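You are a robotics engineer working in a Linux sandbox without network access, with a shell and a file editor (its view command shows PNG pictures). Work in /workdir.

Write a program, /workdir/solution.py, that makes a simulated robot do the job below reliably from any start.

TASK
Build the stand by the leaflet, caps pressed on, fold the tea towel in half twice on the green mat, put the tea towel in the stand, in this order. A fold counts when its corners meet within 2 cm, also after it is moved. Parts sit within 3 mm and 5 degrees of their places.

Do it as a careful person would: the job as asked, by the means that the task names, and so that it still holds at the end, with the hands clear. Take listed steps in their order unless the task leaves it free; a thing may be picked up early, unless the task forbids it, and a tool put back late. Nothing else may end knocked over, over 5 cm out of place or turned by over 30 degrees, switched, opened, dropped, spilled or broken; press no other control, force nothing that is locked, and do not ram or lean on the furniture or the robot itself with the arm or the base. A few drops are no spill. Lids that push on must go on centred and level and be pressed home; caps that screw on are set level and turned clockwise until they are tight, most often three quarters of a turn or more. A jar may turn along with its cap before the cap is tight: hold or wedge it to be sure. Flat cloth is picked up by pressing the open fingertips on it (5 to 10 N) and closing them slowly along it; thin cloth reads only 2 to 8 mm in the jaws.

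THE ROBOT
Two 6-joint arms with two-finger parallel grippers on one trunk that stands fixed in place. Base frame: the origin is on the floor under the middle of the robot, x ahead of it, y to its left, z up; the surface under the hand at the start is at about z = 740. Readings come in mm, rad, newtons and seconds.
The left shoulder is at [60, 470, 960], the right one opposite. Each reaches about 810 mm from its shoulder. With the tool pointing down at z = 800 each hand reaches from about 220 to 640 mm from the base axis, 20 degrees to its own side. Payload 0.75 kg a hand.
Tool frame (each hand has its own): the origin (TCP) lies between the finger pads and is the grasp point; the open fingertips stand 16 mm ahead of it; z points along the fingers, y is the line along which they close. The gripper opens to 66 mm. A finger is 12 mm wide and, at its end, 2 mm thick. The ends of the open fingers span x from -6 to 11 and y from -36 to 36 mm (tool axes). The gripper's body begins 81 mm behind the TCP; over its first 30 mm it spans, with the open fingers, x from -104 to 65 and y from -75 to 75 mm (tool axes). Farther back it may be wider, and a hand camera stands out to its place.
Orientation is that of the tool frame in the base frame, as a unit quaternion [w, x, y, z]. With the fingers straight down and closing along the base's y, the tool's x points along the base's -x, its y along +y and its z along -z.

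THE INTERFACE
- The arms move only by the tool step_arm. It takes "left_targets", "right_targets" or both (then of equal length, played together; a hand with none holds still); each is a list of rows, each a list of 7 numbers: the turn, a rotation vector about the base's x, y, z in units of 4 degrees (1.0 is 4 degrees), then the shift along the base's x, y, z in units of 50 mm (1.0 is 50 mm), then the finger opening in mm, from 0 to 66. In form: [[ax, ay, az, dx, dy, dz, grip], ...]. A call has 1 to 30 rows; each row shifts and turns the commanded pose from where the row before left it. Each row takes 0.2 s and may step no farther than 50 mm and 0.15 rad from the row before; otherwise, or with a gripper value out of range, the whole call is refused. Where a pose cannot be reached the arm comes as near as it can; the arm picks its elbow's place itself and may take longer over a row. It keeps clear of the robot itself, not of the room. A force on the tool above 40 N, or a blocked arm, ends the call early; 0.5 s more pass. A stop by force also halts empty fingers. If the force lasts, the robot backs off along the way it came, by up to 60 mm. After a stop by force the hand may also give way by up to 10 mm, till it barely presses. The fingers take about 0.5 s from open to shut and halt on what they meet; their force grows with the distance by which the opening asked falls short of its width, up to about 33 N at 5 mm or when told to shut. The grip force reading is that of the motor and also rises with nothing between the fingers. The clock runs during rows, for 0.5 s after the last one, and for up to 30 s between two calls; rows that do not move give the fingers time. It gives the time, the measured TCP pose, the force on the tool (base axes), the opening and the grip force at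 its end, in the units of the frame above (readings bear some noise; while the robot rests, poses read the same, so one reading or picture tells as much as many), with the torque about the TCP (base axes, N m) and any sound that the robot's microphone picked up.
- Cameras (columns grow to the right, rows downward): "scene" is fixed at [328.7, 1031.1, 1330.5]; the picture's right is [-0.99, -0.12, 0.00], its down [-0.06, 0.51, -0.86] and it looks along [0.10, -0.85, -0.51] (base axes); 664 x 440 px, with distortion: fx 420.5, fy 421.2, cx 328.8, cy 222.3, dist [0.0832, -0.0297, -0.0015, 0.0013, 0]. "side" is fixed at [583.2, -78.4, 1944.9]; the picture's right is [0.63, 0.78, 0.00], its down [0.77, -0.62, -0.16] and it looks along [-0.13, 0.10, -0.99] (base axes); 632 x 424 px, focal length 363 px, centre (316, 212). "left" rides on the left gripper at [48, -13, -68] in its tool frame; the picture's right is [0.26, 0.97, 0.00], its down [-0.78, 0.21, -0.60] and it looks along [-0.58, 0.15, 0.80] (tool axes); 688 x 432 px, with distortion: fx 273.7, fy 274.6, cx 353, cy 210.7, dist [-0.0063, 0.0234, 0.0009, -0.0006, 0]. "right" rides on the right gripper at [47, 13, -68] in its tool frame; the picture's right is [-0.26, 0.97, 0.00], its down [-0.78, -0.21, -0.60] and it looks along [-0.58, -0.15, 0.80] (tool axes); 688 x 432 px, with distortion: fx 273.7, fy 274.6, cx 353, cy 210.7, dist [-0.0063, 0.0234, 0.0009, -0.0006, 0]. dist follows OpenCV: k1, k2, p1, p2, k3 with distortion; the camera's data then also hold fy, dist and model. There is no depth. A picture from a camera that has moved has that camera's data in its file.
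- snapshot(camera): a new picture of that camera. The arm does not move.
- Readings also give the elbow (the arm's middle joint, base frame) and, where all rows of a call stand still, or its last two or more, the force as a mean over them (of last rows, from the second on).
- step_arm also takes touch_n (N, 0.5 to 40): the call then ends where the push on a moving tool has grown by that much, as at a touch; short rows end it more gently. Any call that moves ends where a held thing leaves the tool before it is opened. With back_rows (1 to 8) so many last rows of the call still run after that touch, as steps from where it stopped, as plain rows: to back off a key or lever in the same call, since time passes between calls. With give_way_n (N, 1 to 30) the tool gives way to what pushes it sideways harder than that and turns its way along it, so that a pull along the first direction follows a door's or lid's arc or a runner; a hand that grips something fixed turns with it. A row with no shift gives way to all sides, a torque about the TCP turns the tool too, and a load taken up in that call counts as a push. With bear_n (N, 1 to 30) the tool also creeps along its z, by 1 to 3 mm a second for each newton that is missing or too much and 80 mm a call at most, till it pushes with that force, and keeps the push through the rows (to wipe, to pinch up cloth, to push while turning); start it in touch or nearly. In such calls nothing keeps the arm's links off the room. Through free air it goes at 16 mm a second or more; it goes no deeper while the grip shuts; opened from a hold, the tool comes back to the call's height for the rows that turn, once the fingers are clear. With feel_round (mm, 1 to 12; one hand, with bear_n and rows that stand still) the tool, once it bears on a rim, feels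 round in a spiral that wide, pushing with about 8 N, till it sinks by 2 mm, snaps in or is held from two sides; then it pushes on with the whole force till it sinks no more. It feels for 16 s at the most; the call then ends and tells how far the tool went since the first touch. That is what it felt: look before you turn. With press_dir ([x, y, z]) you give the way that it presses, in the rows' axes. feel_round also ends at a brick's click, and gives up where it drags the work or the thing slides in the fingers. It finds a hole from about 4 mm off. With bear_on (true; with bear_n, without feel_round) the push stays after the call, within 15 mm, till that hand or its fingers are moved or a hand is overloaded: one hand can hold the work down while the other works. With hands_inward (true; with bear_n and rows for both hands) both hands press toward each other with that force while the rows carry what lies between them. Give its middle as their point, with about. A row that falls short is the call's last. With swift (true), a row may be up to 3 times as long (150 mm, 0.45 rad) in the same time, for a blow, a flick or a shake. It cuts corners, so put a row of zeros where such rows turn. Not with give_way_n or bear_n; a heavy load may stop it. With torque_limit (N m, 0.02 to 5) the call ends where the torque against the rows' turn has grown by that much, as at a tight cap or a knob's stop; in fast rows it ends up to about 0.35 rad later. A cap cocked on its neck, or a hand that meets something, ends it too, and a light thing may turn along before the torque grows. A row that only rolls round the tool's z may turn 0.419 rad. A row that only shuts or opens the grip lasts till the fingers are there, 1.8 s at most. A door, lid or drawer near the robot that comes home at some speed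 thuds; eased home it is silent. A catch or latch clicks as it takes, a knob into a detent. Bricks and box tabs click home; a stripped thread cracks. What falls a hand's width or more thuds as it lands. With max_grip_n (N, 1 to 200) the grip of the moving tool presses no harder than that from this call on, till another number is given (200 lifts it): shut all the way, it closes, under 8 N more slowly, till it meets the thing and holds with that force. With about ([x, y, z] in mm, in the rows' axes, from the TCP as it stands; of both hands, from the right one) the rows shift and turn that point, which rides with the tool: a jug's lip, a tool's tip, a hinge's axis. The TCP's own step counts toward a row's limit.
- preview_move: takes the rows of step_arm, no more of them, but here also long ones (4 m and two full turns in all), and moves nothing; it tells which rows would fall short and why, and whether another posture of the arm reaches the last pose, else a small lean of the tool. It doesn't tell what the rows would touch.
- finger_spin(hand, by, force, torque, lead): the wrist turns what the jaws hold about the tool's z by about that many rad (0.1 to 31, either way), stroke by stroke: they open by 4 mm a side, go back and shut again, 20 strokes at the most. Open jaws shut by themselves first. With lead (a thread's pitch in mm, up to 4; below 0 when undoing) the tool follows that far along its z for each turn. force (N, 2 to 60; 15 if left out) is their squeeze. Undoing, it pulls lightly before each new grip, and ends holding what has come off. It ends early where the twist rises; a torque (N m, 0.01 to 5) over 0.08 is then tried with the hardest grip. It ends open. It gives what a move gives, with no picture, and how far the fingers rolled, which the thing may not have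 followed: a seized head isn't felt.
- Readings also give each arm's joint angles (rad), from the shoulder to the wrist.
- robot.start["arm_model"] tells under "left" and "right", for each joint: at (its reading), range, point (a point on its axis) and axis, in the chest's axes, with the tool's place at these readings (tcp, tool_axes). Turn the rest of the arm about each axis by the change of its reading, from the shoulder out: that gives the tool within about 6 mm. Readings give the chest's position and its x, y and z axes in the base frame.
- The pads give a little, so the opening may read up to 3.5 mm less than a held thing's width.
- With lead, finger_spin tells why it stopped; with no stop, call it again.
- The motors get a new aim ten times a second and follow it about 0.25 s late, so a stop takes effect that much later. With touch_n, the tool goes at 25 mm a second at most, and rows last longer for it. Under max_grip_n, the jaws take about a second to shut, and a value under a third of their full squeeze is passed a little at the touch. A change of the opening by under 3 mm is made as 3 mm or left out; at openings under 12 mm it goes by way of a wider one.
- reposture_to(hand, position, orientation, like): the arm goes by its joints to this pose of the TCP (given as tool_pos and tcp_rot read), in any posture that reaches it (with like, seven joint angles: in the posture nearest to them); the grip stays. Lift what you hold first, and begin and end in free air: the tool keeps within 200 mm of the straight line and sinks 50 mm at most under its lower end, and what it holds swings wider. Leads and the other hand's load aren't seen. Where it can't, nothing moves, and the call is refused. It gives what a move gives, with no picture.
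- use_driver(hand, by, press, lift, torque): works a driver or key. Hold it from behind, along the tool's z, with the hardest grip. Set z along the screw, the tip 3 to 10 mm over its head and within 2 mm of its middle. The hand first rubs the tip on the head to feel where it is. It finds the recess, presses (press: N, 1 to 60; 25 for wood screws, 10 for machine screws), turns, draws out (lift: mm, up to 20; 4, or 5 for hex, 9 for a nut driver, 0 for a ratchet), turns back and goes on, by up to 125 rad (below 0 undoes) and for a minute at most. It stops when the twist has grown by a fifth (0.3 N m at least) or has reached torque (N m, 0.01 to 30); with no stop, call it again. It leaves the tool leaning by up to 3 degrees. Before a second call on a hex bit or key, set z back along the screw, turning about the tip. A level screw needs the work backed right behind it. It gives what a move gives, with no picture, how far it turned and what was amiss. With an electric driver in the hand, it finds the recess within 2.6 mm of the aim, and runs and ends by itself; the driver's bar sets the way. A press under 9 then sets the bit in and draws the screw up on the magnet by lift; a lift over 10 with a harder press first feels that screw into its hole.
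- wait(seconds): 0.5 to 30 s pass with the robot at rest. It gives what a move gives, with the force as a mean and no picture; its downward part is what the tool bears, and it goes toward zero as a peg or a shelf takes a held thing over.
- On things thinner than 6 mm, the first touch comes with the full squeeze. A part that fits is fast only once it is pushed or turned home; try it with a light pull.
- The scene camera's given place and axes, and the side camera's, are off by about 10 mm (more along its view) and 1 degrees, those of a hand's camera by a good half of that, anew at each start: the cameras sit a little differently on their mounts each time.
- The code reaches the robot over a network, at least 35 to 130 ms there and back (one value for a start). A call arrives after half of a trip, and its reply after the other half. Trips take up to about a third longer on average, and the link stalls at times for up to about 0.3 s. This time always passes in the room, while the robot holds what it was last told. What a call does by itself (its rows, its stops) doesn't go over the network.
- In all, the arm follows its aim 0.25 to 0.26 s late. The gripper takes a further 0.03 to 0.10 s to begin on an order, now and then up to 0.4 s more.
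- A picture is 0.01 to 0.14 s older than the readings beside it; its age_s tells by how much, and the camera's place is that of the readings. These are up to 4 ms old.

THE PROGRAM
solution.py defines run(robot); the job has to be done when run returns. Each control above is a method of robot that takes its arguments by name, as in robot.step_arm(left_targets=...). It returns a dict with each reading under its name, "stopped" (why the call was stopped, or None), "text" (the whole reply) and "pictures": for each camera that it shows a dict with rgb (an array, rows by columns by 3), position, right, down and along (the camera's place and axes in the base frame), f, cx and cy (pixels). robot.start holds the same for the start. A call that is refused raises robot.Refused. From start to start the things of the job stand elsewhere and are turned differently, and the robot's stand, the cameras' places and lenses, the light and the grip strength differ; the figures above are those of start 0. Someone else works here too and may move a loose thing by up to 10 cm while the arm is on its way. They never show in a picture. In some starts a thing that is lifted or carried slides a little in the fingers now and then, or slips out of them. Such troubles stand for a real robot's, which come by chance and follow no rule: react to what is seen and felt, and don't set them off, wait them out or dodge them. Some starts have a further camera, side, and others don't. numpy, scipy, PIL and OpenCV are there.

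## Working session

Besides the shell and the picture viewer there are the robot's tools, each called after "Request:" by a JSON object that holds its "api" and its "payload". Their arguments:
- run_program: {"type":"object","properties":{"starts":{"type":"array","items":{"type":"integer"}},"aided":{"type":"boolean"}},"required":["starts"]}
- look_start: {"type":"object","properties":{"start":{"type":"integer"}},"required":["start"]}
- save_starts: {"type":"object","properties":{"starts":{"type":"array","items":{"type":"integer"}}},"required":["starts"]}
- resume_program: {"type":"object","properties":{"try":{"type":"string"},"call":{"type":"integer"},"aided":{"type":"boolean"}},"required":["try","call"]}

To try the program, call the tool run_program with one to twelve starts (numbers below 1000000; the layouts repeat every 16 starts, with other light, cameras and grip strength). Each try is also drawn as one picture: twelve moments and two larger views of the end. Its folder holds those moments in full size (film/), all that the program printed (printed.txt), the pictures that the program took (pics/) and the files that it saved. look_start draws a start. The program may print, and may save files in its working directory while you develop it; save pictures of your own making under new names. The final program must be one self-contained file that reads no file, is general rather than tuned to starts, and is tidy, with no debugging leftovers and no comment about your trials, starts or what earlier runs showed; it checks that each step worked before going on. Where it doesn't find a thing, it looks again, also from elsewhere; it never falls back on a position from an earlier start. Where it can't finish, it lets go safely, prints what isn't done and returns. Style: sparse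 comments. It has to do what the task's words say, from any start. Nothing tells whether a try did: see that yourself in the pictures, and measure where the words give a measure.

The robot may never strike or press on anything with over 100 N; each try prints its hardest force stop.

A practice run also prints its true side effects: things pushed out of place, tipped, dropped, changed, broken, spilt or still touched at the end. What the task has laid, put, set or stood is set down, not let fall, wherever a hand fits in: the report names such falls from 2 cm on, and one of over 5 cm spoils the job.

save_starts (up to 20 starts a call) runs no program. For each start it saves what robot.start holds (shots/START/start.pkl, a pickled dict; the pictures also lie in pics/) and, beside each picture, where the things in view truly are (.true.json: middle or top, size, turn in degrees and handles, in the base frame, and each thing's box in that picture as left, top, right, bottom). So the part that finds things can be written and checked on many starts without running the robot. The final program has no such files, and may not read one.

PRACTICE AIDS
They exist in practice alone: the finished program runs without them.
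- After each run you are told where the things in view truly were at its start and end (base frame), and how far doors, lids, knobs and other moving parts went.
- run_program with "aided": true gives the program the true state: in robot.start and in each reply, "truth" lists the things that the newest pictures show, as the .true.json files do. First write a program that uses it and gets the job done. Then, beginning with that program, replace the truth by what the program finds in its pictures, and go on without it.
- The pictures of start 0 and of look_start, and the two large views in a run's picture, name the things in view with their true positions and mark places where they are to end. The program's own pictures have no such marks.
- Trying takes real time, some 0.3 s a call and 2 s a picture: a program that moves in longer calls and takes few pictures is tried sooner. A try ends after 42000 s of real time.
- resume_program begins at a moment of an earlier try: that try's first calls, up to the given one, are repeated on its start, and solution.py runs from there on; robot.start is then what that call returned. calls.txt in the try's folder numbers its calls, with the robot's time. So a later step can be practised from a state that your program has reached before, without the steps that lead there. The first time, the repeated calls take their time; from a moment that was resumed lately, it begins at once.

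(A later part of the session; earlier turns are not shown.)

```bash
cd /workdir && wc -l src/*.py && cat src/i_run.py
```

```text
   116 src/a_geom.py
   316 src/b_arm.py
   222 src/c_shot.py
   129 src/d_fit.py
   428 src/e_find.py
   139 src/f_hand.py
   564 src/g_build.py
   483 src/h_towel.py
    43 src/i_run.py
  2440 total


# ---------------------------------------------------------------- the whole job

class Job(Folder):
    def steps(self):
        steps = [('calibrating the hands', self.prepare), ('clearing the base', self.clear_base), ('making room', self.make_room)]
        steps += [(f'part {count + 1} of the stand', functools.partial(self.add, count)) for count in range(len(LEAFLET))]
        steps += [(f'cap {count + 1}', functools.partial(self.add_cap, count)) for count in range(len(CAP_SEATS))]
        return steps + [('the first fold', self.fold_lengthwise), ('the second fold', self.fold_across),
                        ('smoothing the hem', self.smooth), ('matching the corners', self.match_corners),
                        ('putting the towel in the stand', self.stow), ('tidying it there', self.match_again)]

    def make_room(self):
        self.square_towel(22)
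        self.free_hands()

    def attempt(self, step):
        """Runs a step; returns what went wrong, if anything did."""
        try:
            step()
        except (Trouble, self.robot.Refused) as trouble:
            say('TROUBLE', self.calls, trouble, '|', *[f.name for f in traceback.extract_tb(trouble.__traceback__)[1:]]); peek(self, 'trouble')  #dev
            return trouble
        return None

    def work(self, steps):
        for done, (name, step) in enumerate(steps):
            for self.troubled in [False] + 7 * [True]:
                trouble = self.attempt(step)
                if trouble is None:
                    break
                self.slats, self.caps = [], []
                self.attempt(self.free_hands)
            else:
                print(f'Stopped at {name}: {trouble}. Not done: {", ".join(name for name, _ in steps[done:])}.')
                return
            checkpoint(self, name)  #dev


def run(robot):
    job = Job(robot)
    job.work(job.steps())
```

```bash
cd /workdir && cat src/g_build.py
```

```text
# ---------------------------------------------------------------- building the stand

MIDDLE, ROOMY = np.array([[430.0, 0.0, CLOTH], [390.0, -30.0, CLOTH + 2]])
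ACROSS = rz(np.pi / 2)
LEAFLET = [(LONG, frame([0, -DOWEL_Y, 0])), (LONG, frame([0, DOWEL_Y, 0])),
           (SHORT, frame([DOWEL_X, 0, 11], ACROSS)), (SHORT, frame([-DOWEL_X, 0, 11], ACROSS)),
           (LONG, frame([0, -DOWEL_Y, 22])), (LONG, frame([0, DOWEL_Y, 22])),
           (SHORT, frame([DOWEL_X, 0, 33], ACROSS)), (SHORT, frame([-DOWEL_X, 0, 33], ACROSS)),
           (BOARD, frame([DOWEL_X, 0, 44], ACROSS))]
CAP_SEATS = np.array([[-DOWEL_X, y, SLATS_TOP + CAP_HEIGHT / 2] for y in (-DOWEL_Y, DOWEL_Y)])
CARRY = {'left': TABLE + 50, 'right': BASE + WOOD_TOP + 22}
LEFT_VIEWS = ((300, 420, 5), (410, 330, 5), (520, 430, 5), (640, 350, 12), (750, 400, 25))
RIGHT_VIEWS = ((330, -430, 5), (500, -380, 5))
LEFT_SIDE, RIGHT_SIDE, BOTH_SIDES = ((200, 60), (900, 780)), ((180, -780), (820, -100)), ((180, -780), (900, 780))
FLAT_VIEWS, FALLEN_VIEWS = ((190, 9, 9), (250, 9, 20), (330, 22, 15)), ((260, 24, 5), (330, 24, 15))
TIPPED_VIEWS = (230, 9, 35), (260, 9, 28), (200, 9, 8), (230, 9, -20)
PECKS = np.array([[0, 0, 0], [0, 0, 0], [0, 2, 0], [0, -2, 0], [-2, 0, 0], [2, 0, 0]])


def spine(bar, pose):
    return apply(pose, np.linspace(*bar.holes, 40)[2:-2])


def side_lean(arm, pose):
    """How far the hand has to lean across a slat at pose to reach it."""
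    grip = leaned(arm, tool_pose(pose[:3, 3] + TIP * UP, bearing(pose[:, 0])), pose[:3, 3], margin=0.03)
    return np.arcsin(abs(grip[2, 1]))


def holds_on_edge(arm):
    return arm.opening < (SLAT_HEIGHT + SLAT_WIDTH) / 2 - 1


class Builder(Hands):
    """Puts the stand together. The left hand passes the parts to the right one by laying them on the mat."""

    def __init__(self, robot):
        super().__init__(robot)
        self.mat = self.swap = self.stand = self.board = None
        self.slats, self.caps, self.refuted, self.built, self.capped = [], [], [], [], []
        self.troubled, self.misses = False, 0
        self.trials = []  #dev

    def prepare(self):
        shots = []
        for arm in self.arms:
            self.resync(arm, tool_pose(arm.shoulder + [260, 0, 40], 0))
        for arm in self.arms:
            for pose in calibration_poses(arm, MIDDLE):
                self.move(arm, pose)
                shots.append(self.shoot(arm, 'cal'))
            self.rest(arm)
        if calibrate(self.arms, shots, MIDDLE) > 1:
            raise Trouble('the hand cameras could not be calibrated')
        self.mat = find_mat(shots)
        self.swap = np.array([self.mat[0, 3] - 154, 0.3 * self.mat[1, 3], TABLE])

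    def survey(self, arm, views):
        return [self.look(arm, np.array([x, y, TRAY]), 0, 370, 10, tilt, 'survey') for x, y, tilt in views]

    def survey_parts(self):
        """Finds the loose slats and caps; after a trouble they may lie anywhere."""
        shots, region = self.survey(self.left, LEFT_VIEWS), BOTH_SIDES if self.troubled else LEFT_SIDE
        for arm, views in zip(self.arms, ((), RIGHT_VIEWS)) if self.troubled else ():
            shots += self.survey(arm, [(x, arm.side * 130, 8) for x in (570, 400, 230)] + list(views))
            self.rest(arm)
        fitted = [apply(spot, points) for bar, spot in self.built for points in bar.shape.corners]
        shots = [shot.without(fitted + [seat + points for seat in CAP_SEATS for points in CAP], self.stand) for shot in shots]
        self.slats, self.caps = find_slats(shots, *region), find_caps(shots, *region)
        say('SLATS', *['%s(%d,%d,%d)%.2f' % (bar.name[0], *pose[:3, 3], merit) for bar, pose, merit in self.slats], np.array(self.caps).ravel())  #dev
        return shots

    def tipped_slat(self, bar, shots):
        """A slat of that kind that lies on its edge, as (arm, bar, pose), if too few lie flat and there is one."""
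        flat = [slat for slat in self.slats if slat[2] > max(0.7, 0.8 * self.slats[0][2])]
        if sum(part[0] is bar for part in flat + self.built) < 4:
            guesses = distinct(flat + [guess for shot in shots for guess in tipped_guesses(shot, TIPPED[bar])])
            guesses = [pose for kind, pose, _ in guesses if kind.tipped]
            for guess in sorted(guesses, key=lambda pose: sum(lies_along(bar, pose, other, 14) for other in self.refuted))[:5]:
                arm = self.nearer_arm(guess[:3, 3])
                try:
                    return arm, TIPPED[bar], self.measure(arm, TIPPED[bar], guess)
                except Trouble:
                    self.refuted.append(guess)
                    self.rest(arm)
        return None

    def nearer_arm(self, spot):
        return self.left if spot[1] > -20 else self.right

    def survey_stand(self):
        shots = self.survey(self.right, RIGHT_VIEWS)
        pose, reds = find_stand(shots, self.mat, SLAT_HEIGHT * (len(self.built) // 2), *RIGHT_SIDE)
        if reds < 0.3:
            raise Trouble('the base of the stand was not found')
        self.stand = pose
        return shots

    def stand_shape(self):
        corners = [apply(spot, block) for bar, spot in self.built for block in bar.shape.blocks]
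        return stand_shape([(pair.min(0), pair.max(0)) for pair in corners] + [(seat - 11, seat + 11) for seat in self.capped])

    def measure_stand(self, bar=None, held=None):
        """Brings the stand's pose up to date from two close views."""
        for surveyed in (False, True):
            ahead = bearing(self.stand[:, 0])
            shots = [self.look(self.right, apply(self.stand, spot), ahead + turn, 270, 12, tilt, 'stand')
                     for spot, turn, tilt in (([-100, 60, 0], -0.2, 16), ([100, -60, 0], 1.5, 18))]
            if bar:
                shots = [shot.without(bar.shape.corners, shot.tool @ held) for shot in shots]
            shape = self.stand_shape()
            pose = search(shape, self.stand, shots, np.array([6, 6, 0, 0, 0, 2]))
            pose, support = fit(shape, pose, shots, np.array([3, 3, 1, 0.1, 0.1, 1]))
            say('STAND', pose[:3, 3], float(deg(bearing(pose[:, 0]))), support, 'moved', (inverse(self.stand) @ pose)[:3, 3], deg(turn_of(inverse(self.stand) @ pose)))  #dev
            keep('stand', self.calls, pose, len(self.built))  #dev
            if support > (0.45 if surveyed or norm((pose - self.stand)[:2, 3]) < 3 else 0.6):
                self.stand = pose
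                return shots
            self.survey_stand()
        raise Trouble('the stand was not found')

    def check_stand(self, bar, held):
        """One more look at the stand, with the hand turned as it is for a long slat."""
        shot = self.look(self.right, apply(self.stand, [-100, 60, 0]), bearing(self.stand[:, 0]) - 0.2, 230, 12, 16, 'check')
        shot = shot.without(bar.shape.corners, shot.tool @ held)
        pose, support = fit(self.stand_shape(), self.stand, [shot], np.array([1, 1, 0.1, 0.05, 0.05, 0.3]))
        say('   check', support, (inverse(self.stand) @ pose)[:3, 3])  #dev
        if support < 0.5 or norm((pose - self.stand)[:2, 3]) > 2:
            self.measure_stand(bar, held)
        elif bar is LONG:
            self.stand = pose

    def measure(self, arm, bar, guess):
        """The pose of the bar that lies nearest to guess."""
        for _ in range(3):
            centre, shots, pose, merit = apply(guess, [0, 0, SLAT_HEIGHT]), [], guess, 0
            for view in FALLEN_VIEWS if bar is FALLEN else TIPPED_VIEWS if bar.tipped else FLAT_VIEWS:
                shots.append(self.look(arm, centre, handy(arm, centre, bearing(guess[:, 1])), *view, tag='bar'))
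                if bar in (BOARD, FALLEN):
                    found = [find_board(shots[-1], bar, guess)]
                elif bar.tipped:
                    found = [find_tipped(shots[-1], bar, guess)]
                else:
                    found = [slat[1:] for slat in find_slats(shots, centre[:2] - 220, centre[:2] + 220) if slat[0] is bar]
                found = [option for option in found if norm(option[0][:2, 3] - centre[:2]) < 130]
                nearest = min(found or [(guess, 0)], key=lambda option: norm(option[0][:2, 3] - centre[:2]))
                pose, merit = nearest if nearest[1] > merit else (pose, merit)
                say('BAR', bar.name, pose[:3, 3], float(deg(bearing(pose[:, 0]))), float(merit), len(found))  #dev
                if merit > (0.55 if bar is BOARD else 0.7):
                    break
            if merit < 0.45:
                break
            if norm(pose[:2, 3] - centre[:2]) < 20:
                return pose
            guess = pose
        raise Trouble(f'a {bar.name} is not where it was')

    def take(self, arm, bar, pose):
        """Grips a bar in its middle; returns its pose in the hand."""
        tips = apply(pose, [0, 0, SIGN_GRIP if bar is BOARD else 3.5])
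        grip = tool_pose(tips + TIP * UP, handy(arm, tips, bearing(pose[:, 0])))
        grip = leaned(arm, grip, tips, margin=0.03)
        grip = raised(grip, 6 * np.abs(grip[2, :2]).sum())
        width = self.grasp(arm, grip, 22 if bar is BOARD else 38 if bar.tipped else 32)
        say('TAKE', arm.name, bar.name, width, (inverse(arm.pose) @ pose)[:3, 3], deg(np.arcsin(grip[2, :2])))  #dev
        if not (4.5 < width < 9.5 if bar is BOARD else 7.5 < width < 19.5):
            self.let_go(arm)
            raise Trouble(f'the {arm.name} hand missed a {bar.name}')
        return squared(inverse(arm.pose) @ pose)

    def put(self, arm, held, pose, height, *by_way_of, wider=14.0):
        """Sets the held thing down at pose, carrying it at the given height."""
        tool = pose @ inverse(held)
        self.travel(arm, *by_way_of, raised(tool, height - pose[2, 3]), raised(tool, 20), height=height + (tool - pose)[2, 3])
        self.lower(arm, tool)
        self.let_go(arm, wider)

    def lay_on_swap(self, arm, held):
        """A tipped slat is set down where the hand has room to lean, so far that it settles on its face."""
        pose = frame(ROOMY if holds_on_edge(arm) else self.swap, rz(np.sign(held[0, 0]) * arm.side * np.pi / 2))
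        place = frame(ROOMY + [12, 0, 7], ry(-rad(46)) @ pose[:3, :3]) if holds_on_edge(arm) else pose
        clear_of_leaflet = shifted(arm.goal, [min(self.mat[0, 3] + 20 - arm.goal[0, 3], 0), 0, CARRY[arm.name] + held[2, 3] - arm.goal[2, 3]])
        self.put(arm, held, place, CARRY[arm.name], *[clear_of_leaflet] * (arm is self.left))
        return pose

    def park_board(self, lift):
        """Eases the price board up by lift and takes it out between the dowels to a bare spot of the table."""
        if self.board is not None:
            self.stand_board_up()
        arm, shots = self.right, self.survey_stand()
        pose = self.measure(arm, BOARD, self.stand @ frame(axes=ACROSS) if self.board is None else self.board)
        footprint = [[x, y, 0] for x in range(-120, 121, 10) for y in (-20, 0, 20)]
        spots = [raised(self.stand @ frame([x, y, 0]), TABLE - BASE) for x, y in ((0, -190), (40, -190), (80, -190), (0, -170))]
        spot = max(spots, key=lambda spot: min(share_of(WOOD, apply(spot, footprint), shots), 0.95))
        held = self.take(arm, BOARD, pose)
        spot = spot if held[0, 0] < 0 else spot @ HALF_TURN
        between = np.abs(apply(inverse(self.stand) @ pose, BOARD.holes)[:, 0]).max() < 70
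        height = BASE + 12 if between else CARRY[arm.name]
        gate = at_height(spots[0][:3, 3], height + held[2, 3])
        try:
            self.move(arm, raised(arm.goal, lift), speed=8)
            self.put(arm, held, spot, height, *(frame(gate, tool[:3, :3]) for tool in (arm.goal, spot @ inverse(held))))
        finally:
            level = BASE if apply(inverse(self.stand), arm.goal[:3, 3])[1] > -113 else TABLE
            self.board = frame(at_height(arm.goal[:3, 3], level), rz(bearing((arm.goal @ held)[:, 0])))
        self.measure_stand()

    def stand_board_up(self):
        """If the price board has fallen, the right hand holds it up by its edges for the left one to take by its faces."""
        left, right = self.arms
        try:
            pose = self.measure(right, FALLEN, self.board)
        except Trouble:
            return
        gap = -113 - apply(inverse(self.stand) @ pose, [45, 21, 0])[1] - SIGN_TOP / 2
        if -20 < gap < 25:
            self.shove(right, at_height(apply(pose, [0, 15, 0]), TABLE + 9), (gap - 45) * self.stand[:3, 1])
            pose = self.measure(right, FALLEN, shifted(pose, (gap - 40) * self.stand[:3, 1]))
        tips = at_height(apply(pose, [45, 21, 0]), self.board[2, 3] + 1.5)
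        if not 47 < self.grasp(right, leaned(right, tip_pose(tips, handy(right, tips, bearing(pose[:, 0]))), tips), OPEN) < 56:
            self.let_go(right)
            raise Trouble('the right hand missed the fallen price board')
        aloft, grip = frame(ROOMY + 160 * UP, rz(-0.4) @ rx(np.pi / 4)), tip_pose(SIGN_GRIP * UP, np.pi)
        tool = aloft @ frame([0, -SLAT_HEIGHT / 2, SLAT_WIDTH / 2], rz(np.pi) @ rx(np.pi / 2)) @ grip
        self.travel(right, aloft @ inverse(pose) @ right.pose)
        self.travel(left, shifted(tool, -90 * tool[:3, 2]), opening=40)
        self.move(left, tool, speed=50)
        self.settle(left, right, within=1.5)
        self.shoot(left, 'handover'); peek(self, 'handover')  #dev
        if not 4.5 < self.jaws(left, 0) < 11:
            self.let_go(left, OPEN)
            raise Trouble('the left hand missed the price board')
        say('HANDOVER', left.opening, right.opening, left.force, right.force)  #dev
        self.let_go(right)
        self.rest(right)
        self.board = frame(self.swap, ACROSS)
        self.put(left, inverse(grip), self.board, CARRY['left'])
        self.rest(left)
        self.board = self.measure(right, BOARD, self.board)

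    def bring_near(self, arm, bar, pose):
        """Rakes a slat toward the robot with the shut fingers until it can be gripped, as far as the table is bare."""
        centre, heading = pose[:3, 3], arm.natural_heading(pose[:3, 3])
        ahead = toward(heading + wrap(bearing(pose[:, 1]) - heading, np.pi))
        shot, by = self.look(arm, centre - 125 * ahead, heading, 260, 4, 4, 'lane'), -20 * ahead
        while norm(by) < 120 and side_lean(arm, shifted(pose, by)) > rad(11):
            lane = apply(shifted(pose, by - 24 * ahead - SLAT_HEIGHT * UP), np.linspace(*bar.holes * [1.1, 1, 1], 40))
            if share_of(WOOD, lane, [shot]) < 0.93:
                break
            by -= 5 * ahead
        points = [centre + 16 * ahead + 3 * UP + share * by for share in (0, 0.3, 0.6, 1)]
        hook = [tip_pose(point, heading, least_pitch(arm, point, heading, 0.08, 45)) for point in points]
        self.travel(arm, raised(hook[0], 45), raised(hook[0], 18), opening=0)
        self.settle(arm, within=2)
        self.move_together({arm: hook[:1]}, speed=30, push={arm: -2 * UP})
        say('DRAG', centre, by, apply(arm.pose, TIP * UP) - apply(arm.goal, TIP * UP), arm.force); self.shoot(arm, 'rake')  #dev
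< truncated lines 259-276 >
... < 30:
            return pose
        arm = self.nearer_arm(pose[:3, 3])
        pose = self.measure(arm, bar, pose)
        for _ in range(3):
            if side_lean(arm, pose) < rad(17):
                break
            pose = self.measure(arm, bar, self.bring_near(arm, bar, pose))
        return self.hand_over(arm, bar, pose)

    def hand_over(self, arm, bar, pose):
        pose = self.lay_on_swap(arm, self.take(arm, bar, pose))
        self.rest(arm)
        return pose

    def take_to_mount(self, bar, guess):
        """The right hand takes a bar; returns its exact pose in the hand and a picture of it there."""
        arm = self.right
        pose = self.measure(arm, bar, guess)
        if pose[:3, 0] @ guess[:3, 0] < 0:
            pose = pose @ HALF_TURN
        held = self.take(arm, bar, pose)
        if bar is not BOARD and holds_on_edge(arm):
            return self.take_to_mount(bar, self.lay_on_swap(arm, held))
        shot = self.shoot(arm, 'ref')
        pose, support = fit(bar.shape, shot.tool @ held, [shot], np.array([0.01, 1, 0.1, 0.1, 0.1, 0.5]))
        held = inverse(shot.tool) @ pose
        say('HELD', held[:3, 3], float(deg(wrap(bearing(held[:, 0]), np.pi))), deg(held[2, :2]), support)  #dev
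        if support < 0.3 and bar is not BOARD:
            raise Trouble(f'a {bar.name} does not lie in the hand as it should')
        return held, shot

    def wiggle(self, arm, held, depth, bias):
        """Sinks by depth while the ends of the held bar wander, so that each hole passes over its dowel."""
        start, rows = arm.goal, []
        for k in range(1, 41):
            wrist = frame(-HAND * UP, spin(held[:3, 1] * rad(0.65) * np.sin(np.pi * k / 10))) @ frame(HAND * UP)
            swing = held @ frame(axes=rz(rad(1.3) * np.sin(np.pi * k / 4))) @ inverse(held)
            rows.append(arm.reading_for(raised(start, -depth * k / 40) @ wrist @ swing) + bias)
        arm.goal = raised(start, -depth)
        return self.send({arm: rows})

    def mount(self, bar, spot, held, before):
        """Threads the held bar on its dowels, the taller one first, and lowers it; False if it is still in the hand."""
        arm, ends = self.right, bar.holes * [1, 1, 0]
        tool = self.stand @ spot @ inverse(held)
        if bar is not BOARD and tool[:3, 0] @ toward(handy(arm, tool[:3, 3], heading_of(tool))) > 0:
            spot = spot @ HALF_TURN
        tops = np.where(apply(spot, ends)[:, 0] > 0, WOOD_TOP, RED_TOP)

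        def pivot(tag):
            rough, fine = pivot_in_hand(before, self.shoot(arm, tag), bar, held)
            return rough - error if np.isnan(fine) else fine

        def heights(angle):
            return apply(inverse(self.stand) @ arm.pose @ pivoted(held, angle), ends)[:, 2]

        self.check_stand(bar, held)
        place = self.stand @ shifted(spot, PECKS[self.misses % len(PECKS)])
        aim = raised(place, tops.max() - spot[2, 3]) @ inverse(held)
        self.travel(arm, raised(aim, 20), height=aim[2, 3] + 20)
        bias = self.home_in(arm, raised(aim, 6), within=0.55)
        rough, fine = pivot_in_hand(before, self.shoot(arm, 'hover'), bar, held)
        seat = raised(arm.goal, (place @ inverse(held) - arm.goal)[2, 3])
        at = (apply(inverse(self.stand) @ arm.pose @ held, ends) - apply(spot, ends))[:, :2].ravel()  #dev
        if abs(rough) > rad(1.8) if np.isnan(fine) else not -1.1 < deg(fine) < 0.6:
            say('SLID')  #dev
            self.move(arm, raised(aim, 30))
            return False
        error = np.nan_to_num(rough - fine)
        angle = rough - error
        for top in np.unique(tops)[::-1]:
            stopped = self.wiggle(arm, held, heights(angle)[tops == top].max() - top + 6, bias)
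            if not stopped and heights(angle).min() > top - 4.5 and bar is not LONG:
                self.press(arm, [6, 10], aim[2, 3] - 4)
            angle = pivot('engaged')
            say('PECK', bar.name, self.misses, heights(angle) - tops, float(deg(angle)), at, (apply(inverse(self.stand) @ arm.pose @ held, ends) - apply(spot, ends))[:, :2].ravel(), arm.force)  #dev
            if stopped or heights(angle)[tops == top].max() > top - 2:
                break
        else:
            self.sink(arm, [raised(seat, -2)], bias, 3.0)
            if heights(angle).mean() > spot[2, 3] + 2:
                self.press(arm, [6, 10], seat[2, 3] + 1)
            say('SEAT', heights(0) - spot[2, 3], arm.force, (inverse(self.stand @ spot) @ arm.pose @ held)[:3, 3])  #dev
            if heights(0).mean() < spot[2, 3] + 5.5:
                self.let_go(arm)
                return True
            angle = pivot('stuck')
        self.misses += 1
        level = raised(place, min(heights(angle).max(), tops.max()) - spot[2, 3]) @ inverse(pivoted(held, angle))
        level = level if abs(angle) > rad(4) else arm.goal
        self.move(arm, level, raised(level, aim[2, 3] + 35 - level[2, 3]), speed=60)
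        if arm.force[2] > -5.5 or abs(pivot('lifted') - angle) < rad(6):
            return False
        self.move(arm, level, speed=60)
        self.let_go(arm)
        raise Trouble(f'a {bar.name} sticks on its dowels')

    def fetch_and_mount(self, bar, spot):
        self.misses = 0
        if bar is BOARD and self.troubled:
            self.stand_board_up()
        guess = self.board if bar is BOARD else self.pass_slat(bar)
        for _ in range(10):
            held, before = self.take_to_mount(bar, guess)
            if self.mount(bar, spot, held, before):
                return
            if bar is BOARD:
                self.put(self.right, held, self.right.taken @ held, CARRY['right'])
            else:
                guess = self.lay_on_swap(self.right, held)
            self.measure_stand()
        raise Trouble(f'a {bar.name} does not go on its dowels')

    def sits(self, bar, spot, felt):
        """Whether the pictures show the bar at its spot; they have to show it more clearly if it was not felt to seat."""
        shots = self.measure_stand()
        share = share_of(bar.colour, spine(bar, self.stand @ spot), shots)
        _, support = fit(bar.shape, self.stand @ spot, shots, np.array([1, 1, 1, 0.1, 0.1, 0.3]))
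        say('BUILT', len(self.built), float(share), float(support), 'call', self.calls, felt)  #dev
        return support + 0.3 * share > (0.5 if bar is BOARD else 0.58 if felt else 0.89) and (felt or share > 0.5)

    def add(self, count):
        """Puts on the part that the leaflet has after so many others."""
        bar, spot = LEAFLET[count]
        if len(self.built) == count:
            if not (self.troubled and self.sits(bar, spot, felt=False)):
                self.fetch_and_mount(bar, spot)
            self.built.append((bar, spot))
        if not self.sits(bar, spot, felt=True):
            self.built.pop()
            raise Trouble(f'a {bar.name} is not in its place')

    def measure_cap(self, arm, spot, least=0.8):
        """The pose of the cap near spot, and how well it fits."""
        for _ in range(3):
            heading = arm.natural_heading(spot)
            shots = [self.look(arm, spot, heading, 160, 14, 12, 'cap')]
            found = find_caps(shots, spot[:2] - 130, spot[:2] + 130, spot[2])
            if not found:
                break
            aimed, spot = spot, min(found, key=lambda cap: norm(cap - spot))
            if norm(aimed - spot) < 25:
                shots.append(self.look(arm, spot, heading - arm.side * 0.5, 190, 14, 38, 'cap'))
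                pose, overlap = cap_pose(shots, spot)
                say('CAP', pose[:3, 3], pose[:3, 2], overlap)  #dev
                if overlap > least:
                    return pose, overlap
        raise Trouble('a cap is not where it was')

    def take_cap(self, arm, pose, grip):
        width = self.grasp(arm, grip, 38)
        say('TAKE cap', width, (inverse(arm.pose) @ pose)[:3, 3], deg(np.arcsin(grip[2, :2])))  #dev
        if not 19 < width < 25:
            self.let_go(arm)
            raise Trouble(f'the {arm.name} hand missed a cap')
        held = inverse(arm.pose) @ pose
        held[1, 3] = 0
        return held

    def take_upright_cap(self, arm, pose):
        tips = pose[:3, 3] - 2 * UP
        grip = leaned(arm, tool_pose(tips + TIP * UP, arm.natural_heading(tips)), pose[:3, 3] + 3 * UP, margin=0.01)
        return self.take_cap(arm, frame(pose[:3, 3], rz(heading_of(grip))), grip)

    def put_cap(self, arm, held, tool):
        """Sets the held cap down at the place of tool, with the hand turned that way; it rights itself from a small tilt."""
        axes, heading = (tool @ held)[:3, :3], arm.natural_heading(arm.goal[:3, 3])
        place = frame(tool[:3, 3] - (np.concatenate(CAP) @ axes[2]).min() * UP, axes)
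        nearer = arm.shoulder + min(norm((arm.goal[:3, 3] - arm.shoulder)[:2]), 500) * toward(heading)
        self.put(arm, held, place, CARRY[arm.name] + 5, tool_pose(at_height(nearer, CARRY[arm.name] + 20), heading), wider=24)
        return place[:3, 3]

    def turn_cap(self, arm, pose):
        """Takes a cap that is not upright with the hand leaning one way and sets it down leaning the other."""
        centre, head = pose[:3, 3], pose[:3, 2]
        heading = bearing(head) if head[2] > -0.9 else arm.natural_heading(centre)
        way = np.sign(toward(heading) @ toward(handy(arm, centre, heading)))
        roomy = centre[0] + 140 * np.cos(heading) > 240
        grip = tool_pose(centre, handy(arm, centre, heading), -way * rad(33) * roomy)
        held = self.take_cap(arm, pose, leaned(arm, shifted(grip, -9 * grip[:3, 2]), centre, margin=0.03))
        return self.put_cap(arm, held, tool_pose(self.swap + [0, arm.side * 100 * (way < 0), 0], -arm.side * np.pi / 2, way * rad(35)))

    def upright_cap(self, arm, spot):
        for _ in range(7):
            pose, _ = self.measure_cap(arm, spot)
            if pose[2, 2] > 0.9:
                return pose
            spot = self.turn_cap(arm, pose)
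        raise Trouble('a cap does not stand upright')

    def pass_cap(self):
        """Stands a cap where the right hand takes it."""
        if not self.caps:
            self.survey_parts()
        if not self.caps:
            raise Trouble('no cap was found')
        self.caps.sort(key=lambda spot: norm(spot - self.swap))
        spot = self.caps.pop(0)
        arm = self.nearer_arm(spot)
        pose = self.upright_cap(arm, spot)
        spot = pose[:3, 3]
        if norm((spot - self.swap)[:2]) > 35:
            held = self.take_upright_cap(arm, pose)
            spot = self.put_cap(arm, held, tool_pose(self.swap, arm.natural_heading(self.swap), min(np.arccos(-held[2, 2]), rad(22))))
        self.rest(arm)
        return spot

    def over_dowel(self, seat, held):
        """The tool's pose in which the held cap stands on top of that seat's dowel."""
        arm = self.right
        for again in (False, True):
            if again:
                self.measure_stand()
            top = apply(self.stand, at_height(seat, RED_TOP))
            heading = arm.natural_heading(top)
            shot = self.look(arm, top, heading, 125, 14, 10, 'stub')
            stub, overlap = match(STUB, frame(top), [shot], [red_near(shot, top - 5 * UP, 12)], [2, 2, 0, 0])
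            if overlap > 0.7:
                break
        cap = shot.tool @ held
        seen, covers = match(CAP, cap, [shot], [red_near(shot, cap[:3, 3], 15)], [1, 1, 0, 0])
        say('STUB', stub[:3, 3] - top, overlap, 'in hand', (inverse(cap) @ seen)[:3, 3], covers)  #dev
        if overlap < 0.7 or covers < 0.75 or norm((seen - cap)[:3, 3]) > 4:
            raise Trouble('a cap or its dowel is not where it was')
        return frame(stub[:3, 3] + CAP_HEIGHT / 2 * UP, rz(heading - arm.side * CAMERA_TURN)) @ inverse(seen) @ shot.tool

    def set_cap(self, seat):
        """Fetches a cap and feels it onto its dowel. It is only let go once it has sunk."""
        arm = self.right
        held = self.take_upright_cap(arm, self.upright_cap(arm, self.pass_cap()))
        for _ in range(3):
            aim = self.over_dowel(seat, held)
            aim = shifted(aim, self.trials.pop(0) if self.trials else np.zeros(3))  #dev
            self.move(arm, raised(aim, 22))
            bias = self.home_in(arm, raised(aim, 5), within=0.5)
            self.sink(arm, [raised(arm.goal, -4)], bias, 1.0)
            say('   touch', (arm.pose - aim)[:3, 3], arm.force); t = self.clock  #dev
            felt = self.send({arm: [arm.aim] * 3}, bear_n=8, feel_round=4, press_dir=[0, 0, -1])
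            say('CAPSUNK', self.clock - t, (arm.pose - aim)[:3, 3], arm.opening, felt)  #dev
            went = (arm.pose - aim)[:3, 3]
            if went[2] < -5 and norm(went[:2]) < 7 or self.snaps > len(self.capped):
                self.let_go(arm, 24)
                self.measure_stand()
                return
            self.move(arm, raised(arm.goal, 40), speed=60)
            self.resync(arm, arm.goal)
        raise Trouble('a cap does not go on its dowel')

    def cap_sits(self, seat):
        """Whether there is a cap on that seat's dowel. A cocked one is squeezed upright, across the way that it was held."""
        arm, place = self.right, apply(self.stand, seat)
        try:
            pose, overlap = self.measure_cap(arm, place, 0.6)
        except Trouble:
            return False
        say('CAPPED', pose[:3, 3] - place, overlap)  #dev
        if norm(pose[:3, 3] - place) > 18:
            return False
        if overlap < 0.86 and self.snaps == len(self.capped):
            self.grasp(arm, tool_pose(place + TIP * UP, arm.natural_heading(place) + np.pi / 2), 50)
            self.let_go(arm)
        return True

    def press_cap(self, seat):
        arm, head = self.right, apply(self.stand, seat + CAP_HEIGHT / 2 * UP)
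        above = tool_pose(head + (TIP + 3) * UP, arm.natural_heading(head))
        self.travel(arm, raised(above, 40), raised(above, 14), opening=0)
        self.settle(arm, within=1.5, tries=3)
        self.follow({arm: [above]}, speed=30)
        self.press(arm, [5, 8, 12, 16, 20, 25, 30] if self.snaps == len(self.capped) else [], 0)
        say('PROUD', apply(inverse(self.stand) @ arm.pose, TIP * UP)[2] - SLATS_TOP - CAP_HEIGHT)  #dev
        self.move(arm, raised(arm.pose, 40), speed=60)
        self.jaws(arm, OPEN)

    def add_cap(self, count):
        """Puts on the cap that comes after so many others. Each snaps once as it goes home."""
        seat = CAP_SEATS[count]
        if len(self.capped) == count:
            if not (self.troubled and self.cap_sits(seat)):
                self.set_cap(seat)
                if not self.cap_sits(seat):
                    raise Trouble('a cap did not stay on its dowel')
            if self.snaps == count:
                self.press_cap(seat)
            if self.snaps == count:
                raise Trouble('a cap is not home')
            self.capped.append(seat)
        self.measure_stand()
```

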